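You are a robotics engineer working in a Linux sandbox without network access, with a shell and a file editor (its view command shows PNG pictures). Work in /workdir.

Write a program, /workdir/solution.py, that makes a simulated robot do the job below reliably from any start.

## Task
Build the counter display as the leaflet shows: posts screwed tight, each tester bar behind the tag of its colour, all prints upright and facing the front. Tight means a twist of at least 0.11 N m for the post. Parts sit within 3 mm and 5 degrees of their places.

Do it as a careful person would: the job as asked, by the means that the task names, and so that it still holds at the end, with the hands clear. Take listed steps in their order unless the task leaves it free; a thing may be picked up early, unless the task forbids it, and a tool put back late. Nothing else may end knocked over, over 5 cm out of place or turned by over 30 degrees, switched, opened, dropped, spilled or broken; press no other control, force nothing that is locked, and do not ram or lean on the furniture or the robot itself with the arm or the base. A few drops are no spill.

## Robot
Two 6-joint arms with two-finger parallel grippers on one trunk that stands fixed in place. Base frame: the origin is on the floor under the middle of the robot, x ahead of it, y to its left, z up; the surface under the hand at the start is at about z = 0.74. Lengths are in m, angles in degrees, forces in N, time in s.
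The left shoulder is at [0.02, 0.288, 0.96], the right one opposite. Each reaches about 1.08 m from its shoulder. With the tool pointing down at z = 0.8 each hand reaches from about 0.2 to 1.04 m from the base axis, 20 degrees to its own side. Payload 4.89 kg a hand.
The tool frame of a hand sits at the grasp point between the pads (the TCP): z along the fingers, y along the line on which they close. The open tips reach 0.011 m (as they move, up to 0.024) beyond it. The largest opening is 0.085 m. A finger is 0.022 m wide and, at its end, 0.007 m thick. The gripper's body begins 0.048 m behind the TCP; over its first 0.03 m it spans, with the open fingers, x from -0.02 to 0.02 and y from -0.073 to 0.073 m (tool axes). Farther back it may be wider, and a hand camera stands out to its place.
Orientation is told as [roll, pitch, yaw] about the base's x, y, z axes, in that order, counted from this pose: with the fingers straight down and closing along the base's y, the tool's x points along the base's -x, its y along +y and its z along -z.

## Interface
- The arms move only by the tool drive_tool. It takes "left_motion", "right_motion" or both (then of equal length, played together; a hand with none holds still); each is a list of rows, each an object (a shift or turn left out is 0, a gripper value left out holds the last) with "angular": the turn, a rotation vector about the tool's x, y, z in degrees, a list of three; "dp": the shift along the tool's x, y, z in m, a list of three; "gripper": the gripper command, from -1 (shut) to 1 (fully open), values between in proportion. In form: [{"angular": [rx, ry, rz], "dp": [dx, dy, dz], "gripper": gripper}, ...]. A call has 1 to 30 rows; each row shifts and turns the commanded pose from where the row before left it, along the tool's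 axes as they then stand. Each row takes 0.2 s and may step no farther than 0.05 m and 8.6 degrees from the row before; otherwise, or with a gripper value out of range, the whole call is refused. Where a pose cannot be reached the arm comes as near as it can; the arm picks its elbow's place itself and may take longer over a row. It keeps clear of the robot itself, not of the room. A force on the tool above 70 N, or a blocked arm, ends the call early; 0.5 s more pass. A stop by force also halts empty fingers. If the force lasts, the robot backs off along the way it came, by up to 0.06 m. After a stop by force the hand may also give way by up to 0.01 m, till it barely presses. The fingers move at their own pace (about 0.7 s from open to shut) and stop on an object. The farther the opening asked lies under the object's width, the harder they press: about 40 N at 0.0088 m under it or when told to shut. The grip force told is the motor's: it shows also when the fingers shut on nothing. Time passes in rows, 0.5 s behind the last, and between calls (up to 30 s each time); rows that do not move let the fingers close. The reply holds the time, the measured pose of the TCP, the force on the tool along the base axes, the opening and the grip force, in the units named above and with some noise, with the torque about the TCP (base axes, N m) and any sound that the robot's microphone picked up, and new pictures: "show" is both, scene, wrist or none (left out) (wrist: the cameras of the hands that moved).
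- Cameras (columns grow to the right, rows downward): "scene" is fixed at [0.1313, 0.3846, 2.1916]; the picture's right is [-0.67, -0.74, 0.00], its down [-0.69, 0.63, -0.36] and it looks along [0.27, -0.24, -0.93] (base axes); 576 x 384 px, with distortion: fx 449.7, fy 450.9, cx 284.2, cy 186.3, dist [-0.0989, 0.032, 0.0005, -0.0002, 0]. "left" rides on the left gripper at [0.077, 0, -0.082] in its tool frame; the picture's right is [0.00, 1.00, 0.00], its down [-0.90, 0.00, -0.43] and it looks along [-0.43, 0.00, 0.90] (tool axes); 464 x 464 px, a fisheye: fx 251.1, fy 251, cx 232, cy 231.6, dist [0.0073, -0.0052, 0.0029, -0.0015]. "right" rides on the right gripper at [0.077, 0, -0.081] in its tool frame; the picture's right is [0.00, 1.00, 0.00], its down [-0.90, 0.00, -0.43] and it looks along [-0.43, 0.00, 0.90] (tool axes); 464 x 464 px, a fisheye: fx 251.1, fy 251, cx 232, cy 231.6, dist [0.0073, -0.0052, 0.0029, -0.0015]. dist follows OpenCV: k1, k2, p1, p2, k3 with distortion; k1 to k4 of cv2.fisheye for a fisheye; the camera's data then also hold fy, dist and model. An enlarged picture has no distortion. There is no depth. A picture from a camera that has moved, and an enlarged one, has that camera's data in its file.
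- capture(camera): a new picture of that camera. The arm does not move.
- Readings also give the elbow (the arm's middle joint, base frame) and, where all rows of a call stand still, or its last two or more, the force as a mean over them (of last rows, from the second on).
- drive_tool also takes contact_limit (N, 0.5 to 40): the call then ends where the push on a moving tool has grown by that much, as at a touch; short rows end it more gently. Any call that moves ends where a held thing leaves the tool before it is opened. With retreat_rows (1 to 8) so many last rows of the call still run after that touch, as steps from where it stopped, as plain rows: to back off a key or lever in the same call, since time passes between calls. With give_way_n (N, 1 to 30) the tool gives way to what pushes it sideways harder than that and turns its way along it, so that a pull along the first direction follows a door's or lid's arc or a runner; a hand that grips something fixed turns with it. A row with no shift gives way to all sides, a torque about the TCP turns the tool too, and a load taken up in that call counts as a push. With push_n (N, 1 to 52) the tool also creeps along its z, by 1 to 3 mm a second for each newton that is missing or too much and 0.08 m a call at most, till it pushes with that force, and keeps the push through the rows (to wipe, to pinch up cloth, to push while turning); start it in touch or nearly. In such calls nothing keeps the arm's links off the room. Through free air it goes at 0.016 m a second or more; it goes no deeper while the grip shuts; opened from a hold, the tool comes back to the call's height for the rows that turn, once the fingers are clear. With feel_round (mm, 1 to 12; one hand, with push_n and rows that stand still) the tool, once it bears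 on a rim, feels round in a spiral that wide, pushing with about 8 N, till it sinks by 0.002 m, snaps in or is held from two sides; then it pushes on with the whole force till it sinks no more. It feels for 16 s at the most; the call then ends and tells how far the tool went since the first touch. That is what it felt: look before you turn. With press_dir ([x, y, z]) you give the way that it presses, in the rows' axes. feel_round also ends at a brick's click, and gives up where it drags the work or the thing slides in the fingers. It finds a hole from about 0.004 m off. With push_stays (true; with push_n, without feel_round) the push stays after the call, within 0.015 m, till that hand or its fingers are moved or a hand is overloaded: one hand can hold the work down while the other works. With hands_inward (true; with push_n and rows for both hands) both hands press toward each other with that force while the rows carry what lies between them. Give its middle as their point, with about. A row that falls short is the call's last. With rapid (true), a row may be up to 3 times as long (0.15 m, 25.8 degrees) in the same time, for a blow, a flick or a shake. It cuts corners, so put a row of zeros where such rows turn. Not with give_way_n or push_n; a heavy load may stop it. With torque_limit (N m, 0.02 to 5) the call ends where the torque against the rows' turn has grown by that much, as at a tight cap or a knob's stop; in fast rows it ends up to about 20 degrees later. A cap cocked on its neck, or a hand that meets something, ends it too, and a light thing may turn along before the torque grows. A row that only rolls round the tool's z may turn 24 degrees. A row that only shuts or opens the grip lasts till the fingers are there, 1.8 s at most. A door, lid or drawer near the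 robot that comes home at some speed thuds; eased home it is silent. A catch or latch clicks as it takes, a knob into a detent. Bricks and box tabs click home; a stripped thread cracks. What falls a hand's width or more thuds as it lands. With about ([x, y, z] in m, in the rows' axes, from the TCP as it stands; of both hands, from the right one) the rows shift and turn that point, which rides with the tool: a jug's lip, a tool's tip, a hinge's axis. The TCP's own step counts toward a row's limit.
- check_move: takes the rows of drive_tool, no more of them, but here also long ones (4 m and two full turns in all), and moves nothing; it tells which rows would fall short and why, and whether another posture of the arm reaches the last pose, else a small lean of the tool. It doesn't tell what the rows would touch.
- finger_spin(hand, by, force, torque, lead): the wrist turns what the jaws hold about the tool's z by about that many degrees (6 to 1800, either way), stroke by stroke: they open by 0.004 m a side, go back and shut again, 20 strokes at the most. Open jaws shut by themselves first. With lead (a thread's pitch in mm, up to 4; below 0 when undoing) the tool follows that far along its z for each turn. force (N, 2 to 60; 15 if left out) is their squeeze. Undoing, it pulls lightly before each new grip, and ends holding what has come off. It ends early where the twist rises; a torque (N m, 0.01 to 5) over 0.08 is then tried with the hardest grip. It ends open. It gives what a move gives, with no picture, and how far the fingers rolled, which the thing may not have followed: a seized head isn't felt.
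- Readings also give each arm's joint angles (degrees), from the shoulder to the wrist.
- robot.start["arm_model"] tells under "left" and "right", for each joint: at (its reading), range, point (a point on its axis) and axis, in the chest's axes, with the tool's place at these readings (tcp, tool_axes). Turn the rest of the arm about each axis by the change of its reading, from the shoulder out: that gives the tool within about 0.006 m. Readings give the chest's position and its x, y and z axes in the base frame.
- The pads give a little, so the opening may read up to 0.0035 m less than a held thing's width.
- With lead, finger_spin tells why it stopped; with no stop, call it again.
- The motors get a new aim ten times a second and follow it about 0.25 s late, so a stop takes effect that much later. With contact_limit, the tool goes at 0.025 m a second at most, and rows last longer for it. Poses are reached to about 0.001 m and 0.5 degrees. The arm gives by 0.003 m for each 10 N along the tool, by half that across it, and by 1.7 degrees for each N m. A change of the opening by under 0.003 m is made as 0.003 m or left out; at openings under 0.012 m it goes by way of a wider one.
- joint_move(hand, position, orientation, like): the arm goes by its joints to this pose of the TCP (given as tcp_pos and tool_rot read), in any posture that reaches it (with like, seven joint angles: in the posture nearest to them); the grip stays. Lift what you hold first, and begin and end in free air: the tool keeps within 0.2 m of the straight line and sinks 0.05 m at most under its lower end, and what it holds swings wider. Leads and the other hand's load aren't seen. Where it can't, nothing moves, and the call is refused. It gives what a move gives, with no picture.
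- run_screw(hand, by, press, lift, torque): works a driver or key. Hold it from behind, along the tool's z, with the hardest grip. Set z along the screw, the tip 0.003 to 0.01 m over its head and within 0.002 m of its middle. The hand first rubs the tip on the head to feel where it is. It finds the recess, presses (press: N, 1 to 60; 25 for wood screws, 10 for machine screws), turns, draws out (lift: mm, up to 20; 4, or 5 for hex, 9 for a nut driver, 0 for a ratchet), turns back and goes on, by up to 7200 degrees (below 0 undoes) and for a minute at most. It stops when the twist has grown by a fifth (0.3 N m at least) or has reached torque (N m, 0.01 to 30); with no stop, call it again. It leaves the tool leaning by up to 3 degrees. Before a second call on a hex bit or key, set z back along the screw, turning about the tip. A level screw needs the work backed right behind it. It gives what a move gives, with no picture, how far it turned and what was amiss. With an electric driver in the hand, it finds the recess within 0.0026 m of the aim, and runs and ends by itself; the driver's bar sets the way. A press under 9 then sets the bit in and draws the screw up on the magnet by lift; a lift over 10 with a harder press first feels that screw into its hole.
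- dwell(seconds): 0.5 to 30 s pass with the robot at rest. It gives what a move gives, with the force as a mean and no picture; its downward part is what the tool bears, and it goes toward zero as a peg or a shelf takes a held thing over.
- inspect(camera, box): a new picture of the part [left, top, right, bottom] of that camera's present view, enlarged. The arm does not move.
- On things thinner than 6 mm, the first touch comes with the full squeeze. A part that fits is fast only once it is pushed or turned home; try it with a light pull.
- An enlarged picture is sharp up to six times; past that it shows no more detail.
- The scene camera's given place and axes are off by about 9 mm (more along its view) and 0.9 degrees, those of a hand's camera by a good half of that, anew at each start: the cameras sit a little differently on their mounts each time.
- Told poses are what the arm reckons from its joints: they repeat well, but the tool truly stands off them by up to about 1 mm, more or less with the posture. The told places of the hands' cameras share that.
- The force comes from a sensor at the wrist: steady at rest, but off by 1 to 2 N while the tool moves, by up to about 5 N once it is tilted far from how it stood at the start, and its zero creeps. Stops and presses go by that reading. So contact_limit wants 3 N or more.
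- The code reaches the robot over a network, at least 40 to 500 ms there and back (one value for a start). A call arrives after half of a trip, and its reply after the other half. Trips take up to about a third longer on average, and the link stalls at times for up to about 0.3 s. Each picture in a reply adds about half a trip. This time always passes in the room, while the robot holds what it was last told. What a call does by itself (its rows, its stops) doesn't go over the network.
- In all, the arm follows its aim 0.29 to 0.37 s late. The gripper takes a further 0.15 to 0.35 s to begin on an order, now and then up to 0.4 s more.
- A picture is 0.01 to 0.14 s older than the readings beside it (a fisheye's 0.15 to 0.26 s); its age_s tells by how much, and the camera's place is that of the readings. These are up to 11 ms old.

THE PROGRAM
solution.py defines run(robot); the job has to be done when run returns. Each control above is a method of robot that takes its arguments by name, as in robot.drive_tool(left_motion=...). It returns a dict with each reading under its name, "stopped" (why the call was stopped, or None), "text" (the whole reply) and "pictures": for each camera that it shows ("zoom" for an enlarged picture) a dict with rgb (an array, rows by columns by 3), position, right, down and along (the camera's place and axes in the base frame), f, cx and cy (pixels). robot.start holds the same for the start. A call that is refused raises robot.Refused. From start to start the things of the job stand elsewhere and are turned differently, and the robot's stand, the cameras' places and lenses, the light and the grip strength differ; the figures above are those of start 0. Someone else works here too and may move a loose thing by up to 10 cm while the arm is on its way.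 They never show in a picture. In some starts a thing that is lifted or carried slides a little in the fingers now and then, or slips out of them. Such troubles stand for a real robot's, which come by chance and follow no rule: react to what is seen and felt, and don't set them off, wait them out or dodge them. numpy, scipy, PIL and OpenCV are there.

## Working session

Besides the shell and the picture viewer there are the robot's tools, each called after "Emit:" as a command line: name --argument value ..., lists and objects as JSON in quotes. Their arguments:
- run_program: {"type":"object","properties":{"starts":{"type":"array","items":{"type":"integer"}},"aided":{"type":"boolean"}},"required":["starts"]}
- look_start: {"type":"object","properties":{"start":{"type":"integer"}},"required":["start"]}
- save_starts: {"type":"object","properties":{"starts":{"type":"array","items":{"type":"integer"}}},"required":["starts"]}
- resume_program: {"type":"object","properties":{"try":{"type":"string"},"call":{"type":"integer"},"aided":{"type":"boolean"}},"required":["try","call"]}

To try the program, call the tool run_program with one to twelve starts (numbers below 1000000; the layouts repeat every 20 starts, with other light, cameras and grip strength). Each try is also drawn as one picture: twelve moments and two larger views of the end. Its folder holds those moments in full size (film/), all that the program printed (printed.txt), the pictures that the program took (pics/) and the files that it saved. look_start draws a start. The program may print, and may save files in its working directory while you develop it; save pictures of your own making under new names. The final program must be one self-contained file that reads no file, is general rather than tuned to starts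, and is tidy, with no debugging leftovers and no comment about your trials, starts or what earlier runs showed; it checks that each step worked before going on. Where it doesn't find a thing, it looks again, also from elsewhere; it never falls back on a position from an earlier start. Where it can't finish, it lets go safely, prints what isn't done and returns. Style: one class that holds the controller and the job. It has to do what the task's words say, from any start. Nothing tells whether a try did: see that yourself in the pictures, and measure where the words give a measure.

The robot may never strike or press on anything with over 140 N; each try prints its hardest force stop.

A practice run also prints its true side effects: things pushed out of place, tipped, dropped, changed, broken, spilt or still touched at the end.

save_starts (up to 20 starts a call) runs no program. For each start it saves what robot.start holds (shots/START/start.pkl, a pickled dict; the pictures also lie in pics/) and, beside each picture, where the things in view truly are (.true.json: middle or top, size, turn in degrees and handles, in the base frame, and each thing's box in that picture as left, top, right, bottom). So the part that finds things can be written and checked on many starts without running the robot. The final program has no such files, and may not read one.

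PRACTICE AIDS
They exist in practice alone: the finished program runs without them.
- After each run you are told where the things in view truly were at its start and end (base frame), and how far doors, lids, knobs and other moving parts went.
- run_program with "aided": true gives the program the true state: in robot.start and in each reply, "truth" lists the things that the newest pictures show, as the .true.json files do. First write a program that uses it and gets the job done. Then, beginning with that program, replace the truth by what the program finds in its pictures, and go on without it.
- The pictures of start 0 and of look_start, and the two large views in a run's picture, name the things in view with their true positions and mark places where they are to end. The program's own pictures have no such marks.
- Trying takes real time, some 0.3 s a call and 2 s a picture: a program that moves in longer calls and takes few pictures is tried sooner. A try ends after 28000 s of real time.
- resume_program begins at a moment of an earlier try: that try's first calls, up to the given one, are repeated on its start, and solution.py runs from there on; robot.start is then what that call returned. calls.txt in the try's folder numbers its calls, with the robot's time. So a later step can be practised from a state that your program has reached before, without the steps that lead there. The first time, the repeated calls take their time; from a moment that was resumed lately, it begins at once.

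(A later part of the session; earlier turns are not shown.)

```bash
cd /workdir; cat src/d_fit.py
```

```text
    # ------------------------------------------------------------------ fitting shapes to pictures

    def likeness(self, view, colour):
        """How much each pixel looks like this colour, from 0 to 1."""
        if colour not in view.likeness:
            near, far, slack, dark, light = COLOURS[colour]
            (red, blue, tone), run = cv2.split(view.hues), np.float32(far) - np.float32(near)
            red, blue = red - near[0], blue - near[1]
            share = np.clip((red * run[0] + blue * run[1]) / (run @ run), 0, 1)
            miss = ((red - share * run[0]) ** 2 + (blue - share * run[1]) ** 2) / slack ** 2
            view.likeness[colour] = np.exp(-0.5 * (miss + ((tone - np.clip(tone, dark, light)) / 0.2) ** 2))
        return view.likeness[colour]

    def others(self, part, *ignored):
        """Boxes of the things whose places are known, but for this one, its members and those named."""
        return self.placed_boxes([t for t in self.things if not any(t is own for own in (part, *part.members, *ignored))])

    def sights(self, views, part):
        """The views, each with a coarse map of how far it sees before the gripper or a thing other than the part."""
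        result = []
        for view in views:
            held, (poses, half) = self.held[view.hand], gripper_boxes(view.width)
            known = self.others(part, held) + ([self.load(held, view.tool @ held.hold)] if held and held is not part else [])
            eye, rays = view.camera[:3, 3], view.rays @ view.camera[:3, :3].T
            depth = np.float32(9 * (view.rays[..., 2] > np.cos(61 * DEG)))
            for pose, size in zip(*joined(known + [(view.tool @ poses[:-1], half[:-1])])):
                away, reach = np.linalg.norm(pose[:3, 3] - eye), np.linalg.norm(size)
                near = rays @ (pose[:3, 3] - eye) > (np.sqrt(away ** 2 - reach ** 2) if away > reach else -1)
                depth[near] = np.minimum(depth[near], ray_box(eye, rays[near], pose, size))
            result.append((view, cv2.erode(depth, np.ones((2, 2)), anchor=(0, 0))))
        return result

    def sample(self, sight, points):
        """Pixels of points, their rows and columns, their distances, and which are in free view."""
        view, depth = sight
        pixels, distance = project(view, points)
        column, row = np.moveaxis(np.clip(pixels + 0.5, 0, view.limit).astype(int), -1, 0)
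        inside = ((pixels > 3) & (pixels < view.limit - 3)).all(-1)
        return pixels, (row, column), distance, inside & (depth[row >> 2, column >> 2] > distance - 0.003)

    def unhidden(self, shape, pose, eye):
        """Which of a shape's edge samples the shape's other pieces don't hide."""
        points = outline(shape, pose, eye)[0]
        free = np.ones(len(points), bool)
        for index, (box, half) in enumerate(zip(*shape.boxes)):
            hidden = ray_box(points, unit(eye - points), pose @ box, half - 0.3 * MM) < np.inf
            free &= ~hidden | (shape.owner == index)
        return free

    def colour_fit(self, part, poses, sights, chosen=slice(None)):
        """For each pose, how well the part's faces show their colours."""
        shape, poses, match, seen = part.shape, np.float32(poses), 0, 0
        spots = carry(poses, shape.spot[chosen])
        facing = carry(poses * np.float32([1, 1, 1, 0]), shape.facing[chosen])
        for sight in sights:
            view = sight[0]
            _, at, distance, free = self.sample(sight, spots)
            weight = free * np.maximum((facing @ np.float32(view.camera[:3, 3]) - dot(spots, facing)) / distance, 0)
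            for colour in set(shape.colour[chosen]):
                image = self.likeness(view, part.colour if colour == "own" else colour)
                match = match + (weight * (shape.colour[chosen] == colour) * image[at]).sum(1)
            seen = seen + weight.sum(1)
        return match / (seen + 0.01 * len(spots[0]))

    def rate(self, part, poses, sights, blur, count=None, like=None, coloured=True):
        """For each pose, from 0 to 1, how well the pictures show the part there, give or take the blur.

        Where all poses are like a given one, hidden edges don't count, and those of a rare direction count more.
        """
        shape, poses, blur, edge, seen, halo, rims = part.shape, np.float32(poses), float(blur), 0, 0, 0, 1e-6
        for sight in sights:
            view, eye = sight[0], sight[0].camera[:3, 3]
            points, along, out, shows, rim = outline(shape, poses, eye, count)
            pixels, at, distance, free = self.sample(sight, points)
            if like is not None:
                free &= self.unhidden(shape, like, eye)[:count]
            run = project(view, points + MM * along)[0] - pixels
            direction = np.round(np.arctan2(run[..., 0], -run[..., 1]) * (8 / np.pi)).astype(int) & 7
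            scale = view.focal[0] / distance
            weight = (shows & free) * np.minimum(norm(run) / (MM * scale), 1) * (np.float32(rim) + 1) / 2
            if like is not None:
                crowd = np.bincount(direction[0], weight[0], 8) @ np.cos((np.arange(8)[:, None] - direction[0]) * np.pi / 8) ** 8
                rarity = 1 / (crowd + 0.1 * weight[0].sum() + 1)
                weight *= np.float32(rarity * weight[0].sum() / (weight[0] @ rarity + 1e-9))
            miss = view.edge_distance[(direction, *at)] / np.maximum(blur * scale, 1.2)
            edge, seen = edge + (weight * np.exp(-0.5 * miss ** 2)).sum(1), seen + weight.sum(1)
            beside = self.sample(sight, points + (0.003 + blur) * out)[1]
            weight = weight * (rim & (shape.owner[:count] >= 0))
            halo = halo + (weight * (1 - self.likeness(view, part.colour or shape.colour[0])[beside])).sum(1)
            rims = rims + weight.sum(1)
        edge = edge / (seen + 0.025 * len(sights) * min(points.shape[1], 400))
        if not coloured:
            return 0.75 * edge
        colour = self.colour_fit(part, poses, sights, slice(count))
        self.terms = edge, colour, halo / rims, seen / points.shape[1] / len(sights)  #DEV
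        return edge * (0.3 + 0.7 * np.sqrt(colour)) * (0.7 + 0.3 * halo / rims)

    def varied(self, pose, pivot, changes):
        """The pose, shifted and turned by rows of six numbers along and about the pivot's axes."""
        return pivot @ frame(changes[..., :3], changes[..., 3:]) @ inverse(pivot) @ pose

    def climb(self, part, pose, sights, pivot, spread, rounds=5):
        """The best pose round the given one, by random samples that draw ever closer together."""
        best, spread = np.zeros((1, 6)), np.array(spread, float)
        blur = max(spread[:3].max(), spread[3:].max() * part.shape.size / 3) / 2
        for _ in range(rounds):
            tried = best[self.random.integers(len(best), size=250)] + self.random.normal(size=(250, 6)) * spread
            tried = np.vstack([best, tried])
            scores = self.rate(part, self.varied(pose, pivot, tried), sights, min(blur, 0.005), 140,
                               self.varied(pose, pivot, best[0]))
            best = tried[np.argsort(-scores)[:8]]
            spread, blur = spread * 0.55, blur * 0.6
        return self.varied(pose, pivot, best[0])

    def edge_matches(self, shape, pose, sight, reach):
        """Points of the shape, the picture's edges within so many pixels of them, and the edges' normals."""
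        view, eye = sight[0], sight[0].camera[:3, 3]
        points, along, _, shows, _ = outline(shape, pose, eye)
        pixels, _, distance, free = self.sample(sight, points)
        run = project(view, points + MM * along)[0] - pixels
        keep = (shows & free & self.unhidden(shape, pose, eye)
                & (np.linalg.norm(run, axis=1) > 0.3 * MM * view.focal[0] / distance))
        points, pixels, run = points[keep], pixels[keep], unit(run[keep])
        normal = run[:, ::-1] * (1, -1)
        if not keep.any():
            return np.zeros((0, 3)), pixels, normal
        steps = np.arange(-reach - 1, reach + 1.1, 0.5)
        profile = np.mean([cv2.remap(view.rgb, np.float32((pixels + k * run)[:, None] + steps[:, None] * normal[:, None]),
                                     None, cv2.INTER_CUBIC) for k in (-1.5, 0, 1.5)], axis=0)
        slope = np.linalg.norm(profile[:, 2:] - profile[:, :-2], axis=2)
        before, here, after = slope[:, :-2], slope[:, 1:-1], slope[:, 2:]
        peaks = (here >= before) & (here > after) & (here > view.faint * (profile.mean((1, 2))[:, None] + 25))
        best = np.arange(len(points)), (np.sqrt(here) * peaks * np.exp(-(steps[2:-2] / reach) ** 2)).argmax(1)
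        offset = steps[2:-2][best[1]] + 0.25 * (before - after)[best] / np.minimum(before - 2 * here + after, -1e-6)[best]
        found = peaks[best]
        return carry(inverse(pose), points[found]), (pixels + offset[:, None] * normal)[found], normal[found]

    def solve(self, misses, start):
        """Robust least squares of misses in pixels, each unknown being expected at 0 give or take 1."""
        x = np.array(start, float)
        for _ in range(4):
            miss = misses(x)
            slopes = np.stack([(misses(x + step) - miss) / 0.01 for step in 0.01 * np.eye(len(x))], 1)
            weighted = slopes.T / (1 + (miss / 0.6) ** 2)
            x -= np.linalg.solve(weighted @ slopes + np.eye(len(x)), weighted @ miss + x)
        return x

    def polish(self, part, pose, sights, pivot, spread, reaches=(3, 2, 2)):
        """The pose, expected within the spread of the given one, that puts the edges on the pictures' own."""
        x = np.zeros(6)
        for reach in reaches:
            matches = [self.edge_matches(part.shape, self.varied(pose, pivot, x * spread), s, reach) for s in sights]

            def misses(x):
                moved = self.varied(pose, pivot, x * spread)
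                return np.concatenate([((project(view, carry(moved, points))[0] - pixels) * normals).sum(1)
                                       for (view, _), (points, pixels, normals) in zip(sights, matches)])
            x = self.solve(misses, x)
        return self.varied(pose, pivot, x * spread)

    def score(self, part, pose, sights, coloured=True):
        return self.rate(part, pose[None], sights, 0.5 * MM, None, pose, coloured)[0]

    def middle(self, part, pose=None):
        return carry(part.pose if pose is None else pose, part.shape.middle[None])[0]

    def refine(self, part, pose, sights, pivot, near, far, sinks=()):
        """The pose and its score: the farther from the given one, the better it has to fit. Sinking costs least."""
        starts = [pose] + [self.climb(part, pose, sights, pivot, far * np.repeat([1, turn], 3)) for turn in (0, 1)]
        starts += [self.climb(part, frame(-sink * Z) @ pose, sights, pivot, near / 2, 3) for sink in sinks]
        fits = [self.polish(part, start, sights, pivot, near) for start in starts]

        def worth(fit):
            shift = (self.middle(part, fit) - self.middle(part, pose)) / MM
            sunk = max(-shift[2], 0) * bool(sinks)
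            aside = np.linalg.norm(shift + sunk * Z)
            return (self.score(part, fit, sights, False) - 0.04 * aside ** 2 / (4 + aside) - 0.002 * sunk
                    - 0.007 * min(sunk, 3) - 0.75 * np.linalg.norm(difference(pose, fit)[1]))

        best = max(fits, key=worth)
        return best, self.score(part, best, sights)

    def settle(self, part, pose, sights, shift, turn, lift=1.0, lean=0.2):
        """Refines the pose of a part at rest, known to so many millimetres and degrees; gives its score too."""
        pivot = frame(carry(pose, part.shape.middle[None] * (1, 1, 0))[0])
        far = np.array([shift * MM, shift * MM, lift * MM, lean * DEG, lean * DEG, turn * DEG])
        return self.refine(part, pose, sights, pivot, np.minimum(far, np.repeat([0.002, 1.5 * DEG], 3)), far)

    def guesses(self, part, sights, area, rest):
        """Poses on a grid over the area, turned every way, where the pictures show the part's colour."""
        shape = part.shape
        pitch = 0.003 if shape.size < 0.1 else 0.005
        grid = np.stack(np.meshgrid(np.arange(*area[:2], pitch), np.arange(*area[2:], pitch), [0]), -1).reshape(-1, 3)
        rest = frame(-self.middle(part, rest) * (1, 1, 0)) @ rest
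        spots = carry(rest, shape.spot)
        radius = np.linalg.norm(spots[:, :2], axis=1)
        core = spots[radius < radius.min() + 0.012][:10]
        alike, seen = 0, 0.5
        for sight in sights:
            _, at, distance, free = self.sample(sight, grid[:, None] + core)
            image = np.max([self.likeness(sight[0], part.colour or colour) for colour in set(shape.colour)], axis=0)
            span = int(shape.size * sight[0].focal[0] / np.median(distance)) + 1
            image = cv2.dilate(image, np.ones((5, 5))) * (1 - 0.7 * cv2.blur(image, (span, span)))
            alike, seen = alike + (image[at] * free).sum(1), seen + free.sum(1)
        places = grid[np.argsort(-alike / seen)[:min(3000, (alike / seen > 0.2).sum() + 1)]]
        turns = 1 if radius.max() < 0.012 else int(shape.size * 180) + 12
        return (frame(places)[:, None] @ frame(turn=np.arange(turns)[:, None] / turns * 2 * np.pi * Z) @ rest).reshape(-1, 4, 4)

    def shortlist(self, part, poses, sights, lift, lean, allowed=lambda poses: poses):
        """Out of many rough poses, the three different ones that fit best when improved by so much lift and lean."""
        poses = best_of(poses, 6000, lambda some: self.rate(part, some, sights, 0.004, 30))
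        poses = allowed(best_of(poses, 3000, lambda some: self.rate(part, some, sights, 0.003, 90)))
        spread, found = [0.003, 0.003, lift * MM, lean * DEG, lean * DEG, 0.008 / part.shape.size], []
        while len(poses) and len(found) < 10:
            pose = self.climb(part, poses[0], sights, frame(self.middle(part, poses[0])), spread, 3)
            found.append((pose, self.rate(part, pose[None], sights, 1.5 * MM, like=pose)[0]))
            poses = poses[self.apart(part, poses, poses[0]) > 0.012]
        return [pose for pose, _ in sorted(found, key=lambda entry: -entry[1])[:3]]

    def flips(self, part, pose):
        """The pose, and the part in the same spot but half round each of its axes."""
        return self.varied(pose, pose @ frame(part.shape.middle), np.pi * np.array([[0, 0, 0, *axis] for axis in (0 * Z, Z, Y, X)]))

    def legibility(self, part, pose, sight):
        """Above 0 if a picture shows the part's print where this pose has it, below 0 if it shows something else."""
        view, total = sight[0], 0
        for x, least, *patches in PRINTS[part.kind]:
            tones, share = [], min(3 * np.sign(x) * pose[:3, 0] @ unit(view.camera[:3, 3] - self.middle(part, pose)) - 0.9, 1)
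            for ranges in patches:
                points = np.vstack([np.mgrid[x:x + 1, y0:y1:9j, z0:z1:6j].reshape(3, -1).T for y0, y1, z0, z1 in ranges])
                _, at, _, free = self.sample(sight, carry(pose, points * MM))
                tones.append(np.log(view.rgb[at][free] + 10))
                share *= free.mean()
            if share > 0.2:
                ink, ground = (np.linalg.norm(tone - np.median(tones[1], axis=0), axis=1) for tone in tones)
                total += 2 * share * ((ink[:, None] > np.maximum(ground, 0.33)).mean() - least)
        return total

    def read_print(self, part, views):
        """Adds what the pictures tell to the odds of each flip; tells whether the part is noted the right way round."""
        if part.kind not in PRINTS:
            return True
        for sight in self.sights(views, part):
            fit = self.settle(part, part.pose, [sight], 1, 1, 1, 1)[0]
            part.odds += [self.legibility(part, pose, sight) for pose in self.flips(part, fit)]
        best = part.odds.argmax()
        self.log("  print", part.name, part.odds.round(2))  #DEV
        part.pose, part.odds = self.flips(part, part.pose)[best], part.odds[np.arange(4) ^ best] - part.odds[best]
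        return best == 0

    def miss(self, part):
        """Notes that the part wasn't to be had where it was thought to be."""
        part.doubts += [] if part.lost else [part.pose]
        part.lost = True

    def doubt(self, part, pose):
        """What a fit loses for lying where, and leaning as, the part was sought in vain."""
        return 0.06 * sum(norm(self.middle(part, pose) - self.middle(part, vain)) < 0.012
                          and abs(tilt(pose) - tilt(vain)) < 6 * DEG for vain in part.doubts)

    def row(self, part):
        """Poses along the row in which the part's fellows stand face to face; none if they don't."""
        fellows = np.reshape([p.pose for p in self.things if p.kind == part.kind and not (p.lost or p.placed)], (-1, 4, 4))
        steps = inverse(fellows)[:, None] @ fellows
        in_line = (np.abs(steps[..., 0, 0]) > np.cos(5 * DEG)) & (np.abs(steps[..., 1:3, 3]).max(-1) < 0.007)
        return (fellows[in_line.sum(1) > 1, None] @ frame(np.arange(-0.12, 0.12, 0.002)[:, None] * X)).reshape(-1, 4, 4)

    def search(self, part, views, area, way):
        """The best pose and its score for a part in an area (x and y range): in a "row", in a "stand" or "astray"."""
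        known, sights, rests = self.others(part), self.sights(views, part), self.rests(part, way == "astray")

        def vacant(poses, slack=0.006):
            if not known or part.kind == "base":
                return poses
            return poses[box_gaps(poses[:, None] @ part.shape.boxes[0], part.shape.boxes[1], *joined(known)).min(1) > -slack]

        poses = self.row(part) if way == "row" else np.concatenate([self.guesses(part, sights, area, rest) for rest in rests])
        knocked = part.kind in LEANING and bool(part.doubts)
        poses = best_of(poses, 60000 if part.shape.size < 0.1 else 25000,
                        lambda some: self.colour_fit(part, some, sights, slice(14)))
        if knocked:
            poses = (poses[:, None] @ frame(turn=np.outer([0, 1, -1], LEANING[part.kind]) * DEG)).reshape(-1, 4, 4)
        lift = 3 if way == "astray" or part.kind == "base" else 1
        lean, result = 2.5 * (knocked or part.kind in ("header", "shelf")), (None, 0)
        for pose in self.shortlist(part, poses, sights, lift, lean, vacant):
            for flipped in self.flips(part, pose)[:3]:
                if any(flipped[2, :3] @ rest[2, :3] > 0.9 for rest in rests):
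                    fit, score = self.settle(part, flipped, sights, 1.5, 1, lift / 2, max(lean, 0.1))
                    score -= self.doubt(part, fit)
                    sunk = part.kind != "base" and carry(fit, part.shape.corners)[:, 2].min() < self.table - 0.007
                    if score > result[1] and len(vacant(fit[None], 0.003)) and not sunk:
                        result = fit, score
        return result

    def apart(self, part, poses, pose):
        """The farthest that a corner of the part moves between each of the poses and the one."""
        corners = part.shape.corners * ((0, 0, 1) if part.kind == "post" else 1)
        return np.linalg.norm(carry(poses, corners) - carry(pose, corners), axis=-1).max(-1)

    def calibrate(self, hand, count):
        """Finds how the hand's camera really sits on its mount, from several views of the base. Tells whether they agree."""
        base, pivot, matches = self.base, frame(self.base.pose[:3, 3]), []
        views = self.viewpoints(hand, carry(base.pose, base.shape.corners), 0.35, count)
        self.keep("calibrate", views)  #DEV
        for sight in self.sights(views, base):
            fits = [self.climb(base, base.pose, [sight], pivot, np.repeat([shift * MM, 0.7 * DEG], 3), 6) for shift in (4, 8, 8, 12)]
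            fits = [self.polish(base, fit, [sight], pivot, np.repeat([0.004, 1.5 * DEG], 3)) for fit in fits]
            scores = [self.score(base, fit, [sight]) for fit in fits]
            if max(scores) > FOUND:
                matches.append((sight[0], *self.edge_matches(base.shape, fits[np.argmax(scores)], sight, 2)))
        if len(matches) < 3:
            return False

        def unknowns(x):
            """The camera's mount, the base's pose, and how far the tool stood off its told pose in each view."""
            errors = x[12:].reshape(-1, 6)
            return (self.varied(self.mount[hand], frame(LENS), x[:6] * np.repeat([0.005, 0.6 * DEG], 3)),
                    self.varied(base.pose, pivot, x[6:12] * [0.02, 0.02, 0.005, 0, 0, 3 * DEG]),
                    frame(errors[:, :3] * 0.4 * MM, errors[:, 3:] * 0.05 * DEG))

        def misses(x):
            mount, pose, errors = unknowns(x)
            return np.concatenate([((project(view, carry(pose, points), self.camera(view, error @ mount))[0] - pixels) * normals).sum(1)
                                   for error, (view, points, pixels, normals) in zip(errors, matches)])
        x = np.zeros(12 + 6 * len(matches))
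        for _ in range(4):
            x = self.solve(misses, x)
        self.log("  calibrated", hand, x[:12].round(2), np.median(np.abs(misses(x))).round(3), np.abs(x[12:]).max().round(1), unknowns(x)[1][:3, 3].round(4))  #DEV
        if np.median(np.abs(misses(x))) > 0.45 or np.abs(x[12:]).max() > 5:
            return False
        self.mount[hand], base.pose, _ = unknowns(x)
        self.table = base.pose[2, 3]
        return True
```

```bash
cd /workdir; cat src/e_find.py src/e_trace.py
```

```text
    # ------------------------------------------------------------------ finding things

    def rests(self, part, astray):
        """The part's poses at rest: upright in its stand or, astray, any way up on the table or a board."""
        poses = frame(turn=np.array([0 * Z] + LYING[part.kind] * astray) * DEG)
        level = self.table + (0 if part.kind == "base" else 0.004 if astray else 0.009)
        poses[:, 2, 3] = level - carry(poses, part.shape.corners)[..., 2].min(1)
        return poses

    def corners_of(self, area, height=0.02):
        return np.array(list(itertools.product(area[:2], area[2:], [self.table + height])))

    def look_over(self, area, count, height=0.02, facing=()):
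        """Pictures of a stretch (x and y range) at a height over the table, taken by the nearer free hand."""
        points = self.corners_of(area, height)
        nearer = "left" if points[:, 1].mean() > 0 else "right"
        hand = OTHER[nearer] if self.held[nearer] else nearer
        self.grip(hand, 0.085)
        views = self.viewpoints(hand, points, 0.2 + 0.4 * np.ptp(points, axis=0).max(), count, facing)
        self.keep("over", views, area=area)  #DEV
        return views

    def seen_as(self, part):
        """What is fitted to the pictures for a part: the base counts as one with the frame built on it."""
        self.built.pose = self.base.pose
        return self.built if part is self.base else part

    def pick_out(self, part, views, area):
        """Finds the part in pictures of an area: by its fellows, in any stand or astray. Tells whether it is there."""
        model, best, examined = self.seen_as(part), None, []
        for way, bonus in (("row", 0.3), ("stand", 0.06), ("astray", 0)) if views else ():
            if (way, part.kind) == ("stand", "header") or best and best.worth > SURE:
                continue
            (pose, score), closer = self.search(model, views, area, way), views
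            if way != "row" or score: self.log("  search %s %s %.2f" % (part.name, way, score), self.brief(part, pose))  #DEV
            if score + bonus / 3 < MAYBE or any(np.linalg.norm(self.middle(model, pose) - spot) < 0.004 for spot in examined):
                continue
            examined.append(self.middle(model, pose))
            if way == "astray" or score < max(SURE - bonus, SEEN):
                where = square(self.middle(model, pose), 0.01 + model.shape.size / 3)
                closer = self.look_over(where, 2, facing=[pose[:3, 0], -pose[:3, 0]] * (part.kind == "header")) or views
                pose, score = self.search(model, closer, where, way)
                self.log("  closer %s %.2f" % (part.name, score), self.brief(part, pose))  #DEV
            if score > MAYBE and score + bonus > (best.worth if best else FOUND):
                best = Record(pose=pose, worth=score + bonus, views=closer, upright=pose[2, 2] > 0.9)
        if best:
            self.put(part, best.pose @ frame(turn=np.pi * Z * (part.kind in PRINTS and best.pose[0, 0] < 0)))
            part.lost, part.before, part.odds = False, None, np.array([0, -0.6, -1, -1]) * best.upright
            part.askew = tilt(best.pose) > 8 * DEG
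            if not best.upright:
                self.read_print(part, best.views)
        return not part.lost

    def put(self, part, pose):
        """Notes a part's pose, a loose one's no lower than the table; what has been placed on it goes along."""
        if part.carrier and not part.placed:
            lowest = (carry(pose, part.shape.point)[:, 2] - part.shape.radius).min()
            pose = frame(max(self.table - MM - lowest, 0) * Z) @ pose
        for other in self.things:
            if other.placed and other.carrier is part:
                self.put(other, pose @ (other.seat if other.kind == "shelf" else inverse(part.pose) @ other.pose))
        part.pose = pose

    def find_base(self):
        """Finds the base, and by it how both cameras sit and where the room ends."""
        base, area = self.base, np.array([0.3, 1.0, -0.4, 0.5])
        self.unseen = [boxes_of([(0, 2, -2, 2, 0, self.table + 0.22)], 1)]
        views = list(self.first_view.values())
        for shift in (0, 0.1, -0.1, 0.2, None):
            pose, score = max((self.search(base, [view], area, "stand") for view in views),
                              key=lambda fit: fit[1], default=(None, 0))
            self.log("  base %.2f" % score, self.brief(base, pose))  #DEV
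            if score > SURE:
                break
            if shift is None:
                raise RuntimeError("the base is nowhere to be seen")
            views = self.look_over(np.array([0.4, 0.9, shift - 0.2, shift + 0.3]), 1)
        base.pose, base.lost, origin = pose, False, frame(pose[:3, 3])
        self.wall = origin[1, 3] + KEEP_OUT[0][2] * MM
        keep_out, unseen = boxes_of(KEEP_OUT), boxes_of([(-400, 400, -600, 600, 0, 110), (-400, 400, -600, -300, 0, 220)])
        self.room[1:] = [(origin @ keep_out[0], keep_out[1])]
        self.unseen = [(origin @ unseen[0], unseen[1])]
        for hand in SIDE:
            for attempt in range(4):
                if self.calibrate(hand, 4 + attempt):
                    break
                self.locate(base)
            else:
                raise RuntimeError(f"the {hand} camera doesn't show the base clearly")

    def sweep(self, parts, first):
        """Looks for these parts zone by zone: at first each only where it is likely, else everywhere."""
        for zone, kinds in ZONES:
            missing = [p for p in parts if p.lost and (p.kind in kinds or not first)]
            if missing:
                area = np.multiply(zone, MM) + np.repeat(self.base.pose[:2, 3], 2)
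                views = self.look_over(area, 3 if first else 4)
                for part in sorted(missing, key=lambda p: -p.shape.size):
                    self.pick_out(part, views, area)

    def survey(self):
        """Finds all the parts."""
        for first in (True, False):
            self.sweep(self.things[1:], first)
        racked = [(p.pose, *boxes_of([RACKS[p.kind]])) for p in self.things if p.kind in RACKS and not p.lost]
        self.unseen, self.racks = [], [(pose @ box, half) for pose, box, half in racked if pose[2, 2] > 0.9]

    def locate(self, part):
        """Finds a part again that isn't where it was, first nearby and then all over the table."""
        part.lost, unseen = True, self.unseen
        shape, middle = self.seen_as(part).shape, self.middle(self.base if part.pose is None else part)
        top = self.table + np.ptp(shape.corners[:, 2]) + 0.01
        self.unseen = unseen + [boxes_of([(*square(middle, 0.1 + shape.size / 2), 0, top)], 1)]
        try:
            if part.before and self.trace(part):
                return
            for reach in (0.12, 0.2):
                if self.pick_out(part, self.look_over(square(middle, reach + shape.size / 6), 3), square(middle, reach)):
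                    return
            if self.DROP: raise RuntimeError("nowhere")  #DEV
            if part is not self.base:
                self.sweep([part], False)
        finally:
            self.unseen = unseen
        if part.lost:
            raise RuntimeError(f"the {part.name} is nowhere to be seen")

    def close_views(self, hand, points):
        """A wide picture and one enlarged on those of the points that lie nearest to the tool's axis."""
        tool = self.tool(hand)
        local = np.clip(carry(inverse(tool), points), (-0.06, -0.045, 0), (0.055, 0.045, 1))
        return [self.photograph(hand), self.photograph(hand, carry(tool, local))]

    def follow(self, part, views):
        """Updates the pose of a part at rest from close pictures; tells whether they show it."""
        model, loose = self.seen_as(part), (part.askew or part.kind in ("header", "shelf")) and not part.placed
        pose, score = self.settle(model, part.pose, self.sights(views, model), 3, 1.5, 1.3, 1 if loose else 0.2)
        found = score > (MAYBE if loose and part.askew else SEEN)
        self.log("  follow %s %.2f" % (part.name, score), self.change(part, part.pose, pose), self.error(part, pose))  #DEV
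        if found:
            self.put(part, pose)
        return found

    def follow_hold(self, part, views):
        """Updates how the part sits between the pads; tells whether the pictures show it there."""
        tool = views[-1].tool
        near = np.array([1.5 * MM, 0.8 * MM, 1.5 * MM, 0.4 * DEG, 1.5 * DEG, 0.4 * DEG])
        sinks = [sink * MM for sink in (3, 6, 9, 13, 17, 21, 25, 29) if sink * MM < 0.2 * part.shape.size]
        pose, score = self.refine(part, tool @ part.hold, self.sights(views, part), tool @ frame(0.015 * Z),
                                  near, near * (2, 1, 2, 1, 4, 1), sinks)
        self.log("  hold %s %.2f" % (part.name, score), self.change(part, part.pose, pose), self.error(part, pose))  #DEV
        if score > MAYBE:
            part.pose, part.hold = pose, inverse(tool) @ pose
        return score > MAYBE

    # ------------------------------------------------------------------ tracing a part that has fallen

    def watch(self, part):
        """Takes overviews of the part's way to its place, to compare with if it should fall."""
        ends = np.array([self.middle(part), self.middle(part, self.place(part))])[:, :2]
        area = np.ravel([ends.min(0) - 0.13, ends.max(0) + 0.13], "F")
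        part.before = Record(pose=part.pose, area=area, views=self.look_over(area, 3))
        for view in part.before.views:
            del view.edge_distance, view.rgb

    def look_again(self, before):
        """Takes the same overviews anew."""
        views = []
        for view in before.views:
            self.park(OTHER[view.hand])
            self.grip(view.hand, 0.085)
            self.travel(view.hand, view.tool)
            views.append(self.photograph(view.hand, self.corners_of(before.area)))
        return views

    def novelty(self, old, new):
        """How much each pixel of a picture differs from an older one, from 0 to 1."""
        rays = new.rays @ new.camera[:3, :3].T
        floor = new.camera[:3, 3] + rays * (new.camera[2, 3] - self.table) / np.maximum(-rays[..., 2:], 0.3)
        warp = cv2.resize(np.float32(project(old, floor)[0]), new.hues.shape[1::-1])
        then, around = cv2.remap(old.hues, warp, None, cv2.INTER_LINEAR), np.ones((3, 3))
        then += np.median(new.hues - then, axis=(0, 1))
        excess = (new.hues - np.clip(new.hues, cv2.erode(then, around), cv2.dilate(then, around))) / (0.05, 0.05, 0.22)
        return 1 - np.exp(-(excess ** 2).sum(2))

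    def unmoved(self, part, views):
        """Whether the overviews are as before where the part stood then."""
        changes = []
        for old, sight in zip(part.before.views, self.sights(views, part)):
            _, at, _, free = self.sample(sight, carry(part.before.pose, part.shape.spot))
            changes.extend(self.novelty(old, sight[0])[at][free])
        self.log("  unmoved", len(changes), np.mean(changes).round(2))  #DEV
        return len(changes) > 50 and np.mean(changes) < 0.2

    def new_space(self, part, views):
        """The first of a block of cells over the table, and how surely each holds something new; NaN where unseen."""
        low, high = part.before.area[::2] - 0.15, part.before.area[1::2] + 0.15
        origin, counts = np.append(low, self.table + CELL / 2), np.int32(np.append(high - low, 0.33) / CELL)
        layer = origin + CELL * np.moveaxis(np.indices((1, *counts[1:])), 0, -1)[0]
        least, seen = np.ones(counts, np.float32), np.zeros(counts, np.uint8)
        for old, sight in zip(part.before.views, self.sights(views, part)):
            vacated = np.zeros(old.hues.shape[:2], np.uint8)
            for corners in carry(part.before.pose, part.shape.corners).reshape(-1, 8, 3):
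                cv2.fillConvexPoly(vacated, cv2.convexHull(np.int32(project(sight[0], corners)[0].round())), 1)
            image = np.where(cv2.dilate(vacated, np.ones((7, 7))), np.nan, self.novelty(old, sight[0]))
            for i in range(counts[0]):
                _, at, _, free = self.sample(sight, layer + i * CELL * X)
                novelty = np.where(free, image[at], np.nan)
                least[i], seen[i] = np.fmin(least[i], novelty), seen[i] + np.isfinite(novelty)
        return origin, np.where((seen > 1) | (least < 0.3), least, np.nan)

    def filling(self, part, origin, space, lump):
        """Poses, turned any way, in which the part fills a lump of the new space."""
        shape, pick = part.shape, self.random.integers
        space = np.pad(ndimage.maximum_filter(np.nan_to_num(space, nan=0.5), 2), 1)
        probes = np.concatenate([shape.spot[:20], shape.point[:20]])

        def fill(poses, step=1):
            index = np.clip((carry(poses, probes[::step]) - origin) / CELL + 2, 0, np.array(space.shape) - 1)
            return space[tuple(np.moveaxis(index.astype(int), -1, 0))].mean(1)

        def scatter(turns):
            poses = turns[pick(len(turns), size=100000)]
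            anchors = carry(poses, shape.spot[pick(len(shape.spot), size=(len(poses), 1))])[:, 0]
            poses[:, :3, 3] = lump[pick(len(lump), size=len(poses))] - anchors
            return best_of(poses, 7000, lambda some: fill(some, 4))

        yaws = frame(turn=np.arange(90)[:, None] * 4 * DEG * Z)
        level = (yaws[:, None] @ frame(turn=np.array([0 * Z, 90 * X, -90 * X, 90 * Y, -90 * Y, 180 * Y]) * DEG)).reshape(-1, 4, 4)
        result = []
        for turns in (level, frame(turn=Rotation.random(20000, random_state=self.random).as_rotvec())):
            poses = best_of(np.concatenate([scatter(turns) for _ in range(6)]), 6000, fill)
            for spread in (0.005, 0.003):
                steps = self.random.normal(size=(2, 12, len(poses), 3)) * spread
                middle = frame(shape.middle)
                tried = poses @ middle @ frame(steps[0], steps[1] * 2 / shape.size * (turns is not level)) @ inverse(middle)
                poses = tried[np.argmax([fill(some) for some in tried], axis=0), np.arange(len(poses))]
                result.append(poses)
        return np.concatenate(result), fill

    def upset(self, part, pose):
        """From 0 to 1, how far a pose is turned from the part's last known one."""
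        kept = (pose[:3, :3] * part.pose[:3, :3]).sum(0)
        return (1 - kept[2]) / 2 if part.kind == "post" else (3 - kept.sum()) / 4

    def fit_lump(self, part, views, origin, space, lump):
        """The part's best pose in a lump of the new space, and its score."""
        sights, (poses, fill) = self.sights(views, part), self.filling(part, origin, space, lump)
        lean, fits = min(0.008 / part.shape.size / DEG, 6), []
        for pose in self.shortlist(part, poses, sights, 3, lean):
            for flipped in self.flips(part, pose):
                fit, score = self.settle(part, flipped, sights, 1.5, lean / 2, 1.5, lean / 2)
                fits.append((fit, score * (0.5 + 0.5 * fill(fit[None])[0]) - self.doubt(part, fit)))
        return max(fits, key=lambda fit: fit[1] - (0.12 if part.kind == "shelf" else 0.05) * self.upset(part, fit[0]))

    def lumps(self, part, origin, space):
        """The likeliest lumps of new space, as their cells: large, resting on something and near the fall."""
        solid = space > 0.6
        labels = ndimage.label(ndimage.maximum_filter(solid, 4))[0] * solid
        least = 20 + 0.05 * np.prod(2 * part.shape.boxes[1] / CELL, axis=1).sum()
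        lumps = [origin + CELL * np.argwhere(labels == label) for label in np.flatnonzero(np.bincount(labels[solid]) > least)]
        lumps = [lump for lump in lumps if box_gaps(frame(lump[::3]), 0 * Z, *self.obstacles(part)).min() < 0.025]
        lumps.sort(key=lambda lump: np.linalg.norm((lump.mean(0) - self.middle(part))[:2]) / 0.12 - np.log(len(lump)))
        return lumps[:3]

    def trace(self, part):
        """Finds the part, however it lies, where the overviews have changed. Tells whether it is there."""
        overviews, unseen, best = self.look_again(part.before), self.unseen, (None, MAYBE, [])
        self.keep("before", part.before.views, part=part.name, pose=part.before.pose, area=part.before.area)  #DEV
        self.keep("again", overviews, part=part.name)  #DEV
        if self.unmoved(part, overviews):
            part.pose, part.lost = part.before.pose, self.doubt(part, part.before.pose) > 0
            return not part.lost
        origin, space = self.new_space(part, overviews)
        lumps = self.lumps(part, origin, space)
        self.unseen = [boxes_of([np.ravel([lump.min(0), lump.max(0)], "F")], 1) for lump in lumps]
        for lump in lumps:
            middle = (lump.min(0) + lump.max(0)) / 2
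            views = self.look_over(square(middle, 0.02 + part.shape.size / 2), 4, middle[2] - self.table)
            pose, score = self.fit_lump(part, views or overviews, origin, space, lump)
            self.log("  trace %s %.2f" % (part.name, score), len(lump), self.brief(part, pose), self.error(part, pose))  #DEV
            best = max(best, (pose, score, views), key=lambda fit: fit[1])
            if best[1] > SEEN:
                break
        self.unseen = unseen
        if best[0] is not None:
            part.odds = np.array([-0.3 * self.upset(part, pose) for pose in self.flips(part, best[0])])
            part.lost, part.askew = False, True
            self.put(part, best[0])
            self.read_print(part, best[2])
        return not part.lost
```

```bash
cd /workdir; cat src/f_grasp.py
```

```text
    # ------------------------------------------------------------------ choosing grasps

    def place(self, part):
        """Where the part goes when it is put in; a post stands on its thread until it is screwed down."""
        return part.carrier.pose @ frame(THREAD * Z * (part.kind == "post")) @ part.seat

    def hover(self, part):
        """Where the part is held to line it up: over its place, or before it if it would hide the posts."""
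        return self.place(part) @ frame(np.array([-45 * (part.kind == "header"), 0, FITS[part.kind][0] + 18]) * MM)

    def alternatives(self, part, picking):
        """Turns of the part that make no difference to a grasp, or that the closing jaws make up for."""
        if part.kind == "post":
            return frame(turn=np.arange(0, 360, 30)[:, None] * DEG * Z), np.zeros(12)
        leans = np.array([0, 4, -4, 8, -8] if picking and part.kind == "shelf" else [0])
        middle = frame(part.shape.middle)
        return middle @ frame(turn=leans[:, None] * DEG * Y) @ inverse(middle), np.abs(leans) * 0.2

    def released(self, grasp):
        return max(grasp.width + 0.005, 0.0125)

    def options(self, hand, part, grasps, picking, shift=0 * Z):
        """For each grasp, its cost where the part is picked up or put in, and the part's best turn for it."""
        pose = frame(shift) @ part.pose if picking else self.place(part)
        turns, extra = self.alternatives(part, picking)
        floor = carry(pose, part.shape.corners)[:, 2].min()
        obstacles = joined([self.obstacles(part), boxes_of([(0, 2, -2, 2, 0, floor)], 1)])
        tools = pose @ turns[:, None] @ np.array([grasp.tool for grasp in grasps])
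        widths = np.array([grasp.width + 0.008 if picking else self.released(grasp) for grasp in grasps])
        costs = np.full(tools.shape[:2], np.inf)
        for width in set(widths):
            some = tools[:, widths == width].reshape(-1, 4, 4)
            path = [some, some @ frame(-0.03 * Z), some @ frame(-STANDOFF * Z), frame(0.04 * Z) @ some]
            gaps = np.min([self.clearance(hand, poses, width, obstacles) for poses in path], axis=0)
            _, roll, housings = self.arm(hand, some)
            cost = (4 * (1 + some[:, 2, 2]) + 120 * np.maximum(0.003 - gaps, 0) + np.maximum(np.abs(roll) - 1.4, 0)
                    + 6 * np.maximum(np.linalg.norm(housings[:, 2] - HUB[hand], axis=1) - 0.74, 0)
                    + 10 * np.maximum(-SIDE[hand] * some[:, 1, 3] - 0.22, 0))
            costs[:, widths == width] = np.where(gaps > 0.3 * MM, cost, np.inf).reshape(len(turns), -1)
        costs += extra[:, None]
        return costs.min(0), turns[costs.argmin(0)]

    def plan_pick(self, part):
        """The hand, the grasp and the part's turn with which it is best taken to its place, or else to a freer spot."""
        grasps, obstacles = self.grasps[part.kind], self.obstacles(part)
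        picks = {hand: self.options(hand, part, grasps, True) for hand in SIDE}
        puts = {hand: self.options(hand, part, grasps, False) for hand in SIDE}
        weary = {hand: 0.6 * max(sum(tried == hand for tried, _ in part.tried) - 1, 0) for hand in SIDE}
        choices = [(grasp.cost + picks[hand][0][i] + min(puts[hand][0][i], 9) + 0.3 * part.tried.count((hand, i))
                    + weary[hand], hand, i)
                   for hand in SIDE for i, grasp in enumerate(grasps) if picks[hand][0][i] < np.inf]
        for aside, (cost, hand, i) in itertools.product((False, True), sorted(choices)[:60]):
            grasp, turn = grasps[i], picks[hand][1][i]
            tool = part.pose @ turn @ grasp.tool
            if aside:
                onward = frame(0.05 * Z) @ part.pose @ turn
            elif puts[hand][0][i] < np.inf:
                onward = self.hover(part) @ puts[hand][1][i]
            else:
                onward = self.plan_handover(hand, part, grasp, puts[OTHER[hand]][0])[0]
            around = joined([self.obstacles()] + self.other_arm(hand, parked=True))
            if (onward is not None
                    and self.route(hand, self.tool(hand), tool @ frame(-STANDOFF * Z), grasp.width + 0.02, around)
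                    and self.route(hand, frame(0.03 * Z) @ tool, onward @ grasp.tool, grasp.width, obstacles,
                                   self.load(part, inverse(grasp.tool)))):
                self.log("  plan", part.name, hand, "cost %.1f" % cost, "ASIDE" * aside, "width", grasp.width, "along", grasp.tool[:3, 2].round(2), (grasp.tool[:3, 3] / MM).round())  #DEV
                part.tried.append((hand, i))
                return hand, grasp, turn
        self.make_room(part)
        raise RuntimeError(f"no hand could take the {part.name} where it lay")

    def make_room(self, part):
        """Frees a part that the jaws can't get round: drags it or, once that is tried, moves a loose neighbour aside."""
        loose = [p for p in self.things[1:] if not (p.placed or p.lost or p.carrier.lost or p.drags)]
        gaps = [box_gaps(*self.load(part, part.pose), *self.load(p, p.pose)).min() for p in loose]
        if part.drags and min(gaps, default=1) < 0.025:
            self.log("  !ROOM", loose[np.argmin(gaps)].name)  #DEV
            self.set_down(self.pick(loose[np.argmin(gaps)]))
        else:
            part.drags += 1
            self.drag(part)

    def plan_drag(self, part):
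        """A hand, the pose in which its shut jaws bear on the part, and a shift that makes the part fit to be taken."""
        obstacles, (boxes, half) = self.obstacles(part), self.load(part, part.pose)
        bulk = np.prod(half, axis=1).argmax()
        run = boxes[bulk, :3, half[bulk].argmax()] * half[bulk].max()
        leans = frame(turn=np.vstack([0 * Z, 15 * DEG * ring(8), 30 * DEG * ring(8)]))
        turns = (leans[:, None] @ frame(turn=np.arange(24)[:, None] * 15 * DEG * Z) @ DOWN).reshape(-1, 4, 4)
        tips = (fingertip(0) + 0.01 * (1 - turns[:, 2:3, 2] ** 2)) * turns[:, :3, 2]
        lengths = np.roll([0.015, 0.025, 0.045, 0.07, 0.12], 1 - part.drags)
        for graze, share, length, way in itertools.product((MM, 9 * MM), (0, 0.7, -0.7), lengths, ring(16)):
            steps = frame(np.linspace(0, length, 7)[:, None] * way + 0.004 * Z)
            gaps = box_gaps(steps[:, None] @ boxes, half, *obstacles).min(1)
            if gaps.min() < min(gaps[0], 0) - graze:
                continue
            above = boxes[bulk, :3, 3] + share * run + Z
            tools = frame(above - Z * min(ray_box(above, -Z, *box) for box in zip(boxes, half)) - tips) @ turns
            path = [step @ tools for step in steps[::2]] + [tools @ frame(-STANDOFF * Z)]
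            for hand in sorted(SIDE, key=lambda hand: -SIDE[hand] * above[1]):
                free = np.min([self.clearance(hand, poses, 0, obstacles) for poses in path], axis=0)
                if free.max() > MM and all(self.options(hand, part, self.grasps[part.kind], True, far * way)[0].min() < 8
                                           for far in (length, 0.75 * length)):
                    return hand, tools[np.argmax(np.minimum(free, 0.005) - 0.01 * turns[:, 2, 2] - (free < MM))], length * way
        raise RuntimeError(f"no hand can get at the {part.name}")

    def drag(self, part):
        """Draws a part that the jaws can't get round into the open, under their tips."""
        hand, tool, shift = self.plan_drag(part)
        self.log("  DRAG", part.name, hand, (shift / MM).round(), tool[:3, 2].round(2))  #DEV
        self.park(OTHER[hand])
        self.grip(hand, 0)
        self.travel(hand, tool @ frame(-STANDOFF * Z))
        self.drive(hand, tool @ frame(-0.015 * Z), tool @ frame(0.012 * Z), step=0.003, contact_limit=5)
        self.drive(hand, frame(shift) @ self.aim[hand], step=0.003, push_n=6)
        self.back_off(hand)
        part.pose, part.lost = frame(shift) @ part.pose, True

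    def plan_handover(self, giver, part, grasp, puts):
        """The part's pose in the air and the other hand's grasp, given that hand's costs at the place."""
        taker, grasps = OTHER[giver], self.grasps[part.kind]
        poses, half = gripper_boxes(grasp.width + 0.008)
        giving = joined([(tool @ poses, half) for tool in (grasp.tool, grasp.tool @ frame(-0.03 * Z))])
        spots = frame([(x, -0.03, self.table + z) for x in (0.45, 0.55) for z in (0.3, 0.38)])
        turns = frame(turn=Rotation.random(700, random_state=self.random).as_rotvec()) @ frame(-part.shape.middle)
        airs = (spots[:, None] @ turns).reshape(-1, 4, 4)
        costs, obstacles = puts + [other.cost for other in grasps], self.obstacles(part)
        airs = airs[box_gaps(airs[:, None] @ part.shape.boxes[0], part.shape.boxes[1], *obstacles).min(1) > 0.025]
        for i in np.argsort(costs)[:np.isfinite(costs).sum()]:
            other = grasps[i]
            poses, half = gripper_boxes(other.width + 0.016)
            backed = other.tool @ frame(-np.array([0, 0.03, STANDOFF])[:, None] * Z)
            if other.tool[:3, 2] @ grasp.tool[:3, 2] > 0.4 or box_gaps(backed[:, None] @ poses, half, *giving).min() < 0.002:
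                continue
            tools = {giver: airs @ grasp.tool, taker: airs @ other.tool}
            worth = 0
            for hand, tool in tools.items():
                good, roll, housings = self.arm(hand, tool)
                good &= self.arm(hand, tool @ frame(-STANDOFF * Z))[0]
                aside = (SIDE[hand] * (housings[..., 1] + 0.03)).min(1)
                worth = worth + np.where(good & (aside > 0.03), 5 * aside - tool[:, 2, 2] - 0.3 * np.abs(roll), -np.inf)
            best = np.argsort(-worth)[:min(40, np.isfinite(worth).sum())]
            gaps = np.min([self.clearance(hand, tool[best] @ frame(-back * Z), 0.085, obstacles)
                           for hand, tool in tools.items() for back in (0, STANDOFF)], axis=0)
            if (gaps > 0.025).any():
                return airs[best[gaps > 0.025][0]], other
        return None, None

    # ------------------------------------------------------------------ taking and giving

    def stand_off(self, hand, part, grasp, tool):
        """Opens the jaws as far as there is room round the grasp and brings the hand in line with it."""
        obstacles = joined([self.obstacles(part)] + self.other_arm(hand))
        widths = np.minimum(grasp.width + np.array([0.02, 0.014, 0.008]), 0.085)
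        gaps = [min(self.clearance(hand, tool[None], width, obstacles)[0], 0.004) for width in widths]
        self.grip(hand, widths[np.argmax(np.array(gaps) > max(gaps) - MM)])
        self.travel(hand, tool @ frame(-STANDOFF * Z))

    def back_off(self, hand, distance=STANDOFF):
        self.drive(hand, self.aim[hand] @ frame(-distance * Z), step=0.015)

    def advance(self, hand, part, tool):
        """Brings the open jaws round the part, or backs off and raises if they meet something."""
        for way in ([tool @ frame(-0.04 * Z), tool], [tool]):
            self.drive(hand, *way, step=0.005, contact_limit=6)
            if self.offset(hand, tool) < 0.003:
                return
            self.log("  !advance", self.state["stopped"], *[(v / MM).round(1) for v in difference(self.tool(hand), tool)], self.state[hand + "_force"])  #DEV
        self.drive(hand, tool @ frame(-STANDOFF * Z), step=0.015)
        raise RuntimeError(f"the {hand} hand met something on its way to the {part.name}")

    def shut_on(self, hand, part, grasp, pose):
        """Shuts the jaws on the part at this pose, or backs off and raises if they don't hold it."""
        opening = self.width(hand)
        self.grip(hand, 0)
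        self.log("  shut", hand, self.width(hand), self.state[hand + "_finger_force"], self.state[hand + "_force"])  #DEV
        if not self.firm(hand, grasp):
            self.grip(hand, opening)
            self.back_off(hand)
            raise RuntimeError(f"the jaws didn't close on the {part.name}")
        self.held[hand], part.grasp, part.hold = part, grasp, inverse(self.tool(hand)) @ pose

    def let_go(self, hand, width):
        self.held[hand] = None
        self.grip(hand, width)
        self.back_off(hand)

    def approach(self, part, plan):
        """Brings open jaws round a part at rest, after a last look at it; gives the hand, grasp and turn."""
        for _ in range(5):
            if part.lost:
                self.locate(part)
            if not part.before:
                self.watch(part)
            hand, grasp, turn = plan(part)
            self.park(OTHER[hand])
            self.stand_off(hand, part, grasp, part.pose @ turn @ grasp.tool)
            expected, views = part.pose, self.close_views(hand, carry(part.pose, part.shape.corners))
            self.keep("approach", views, part=part.name)  #DEV
            if not self.follow(part, views):
                self.miss(part)
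            elif self.apart(part, part.pose, expected) < 0.008:
                self.advance(hand, part, part.pose @ turn @ grasp.tool)
                return hand, grasp, turn
        raise RuntimeError(f"the {part.name} isn't seen clearly from near by")

    def pick(self, part):
        """Takes the part and lifts it out of its stand; gives the hand that holds it."""
        try:
            hand, grasp, turn = self.approach(part, self.plan_pick)
            self.shut_on(hand, part, grasp, part.pose @ turn)
        except RuntimeError:
            self.miss(part)
            raise
        self.move_clear(hand, 0.03, unit(np.vstack([Z, Z + ring(8), Z + 3 * ring(8)])) if part.askew else Z[None], 0)
        return hand

    def hand_over(self, giver, part):
        """Passes the part to the other hand, in a grasp with which that can put it in."""
        taker = OTHER[giver]
        self.park(taker)
        self.follow_hold(part, self.close_views(giver, carry(part.pose, part.shape.corners)))
        given = Record(tool=inverse(part.hold), width=part.grasp.width)
        puts = self.options(taker, part, self.grasps[part.kind], False)[0]
        for _ in range(8):
            pose, grasp = self.plan_handover(giver, part, given, puts)
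            if grasp:
                break
        else:
            self.set_down(giver)
            raise RuntimeError(f"the {part.name} can't be passed to the {taker} hand")
        self.travel(giver, pose @ given.tool)
        self.follow_hold(part, self.close_views(giver, carry(part.pose, part.shape.corners)))
        self.stand_off(taker, part, grasp, part.pose @ grasp.tool)
        self.keep("handover", self.close_views(taker, carry(part.pose, part.shape.corners)), part=part.name)  #DEV
        self.advance(taker, part, part.pose @ grasp.tool)
        self.shut_on(taker, part, grasp, part.pose)
        self.let_go(giver, min(given.width + 0.008, 0.085))
        self.park(giver)

    def set_down(self, hand):
        """Lays what the hand holds on a free spot of the table and lets go."""
        part, base = self.held[hand], self.base.pose[:3, 3]
        spots = frame([base + (x, y, 0.03) for x in np.arange(-0.12, 0.3, 0.05) for y in np.arange(-0.4, 0.5, 0.05)])
        rests = (self.rests(part, True)[:, None] @ self.alternatives(part, False)[0]).reshape(-1, 4, 4)
        lying = [rest for rest in rests if (rest @ inverse(part.hold))[2, 2] < -0.5] or [DOWN @ part.hold]
        tools = []
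        for rest, yaw in itertools.product(lying, np.arange(4) * np.pi / 2):
            foot = (*self.middle(part, rest)[:2], carry(rest, part.shape.corners)[:, 2].min())
            tools.extend(spots @ frame(turn=yaw * Z) @ inverse(frame(foot)) @ rest @ inverse(part.hold))
        tools, width = np.array(tools), self.width(hand) + 0.02
        gaps = self.clearance(hand, tools, width, self.surroundings(hand), self.load(part, part.hold))
        cost = norm(tools[:, :3, 3] - self.tool(hand)[:3, 3]) + tools[:, 2, 2] - 50 * gaps
        self.travel(hand, *tools[cost.argsort()[:40:5]])
        self.drive(hand, frame(-0.04 * Z) @ self.aim[hand], step=0.003, contact_limit=5)
        self.let_go(hand, min(self.width(hand) + 0.012, 0.085))
        part.askew, part.before = True, None
```

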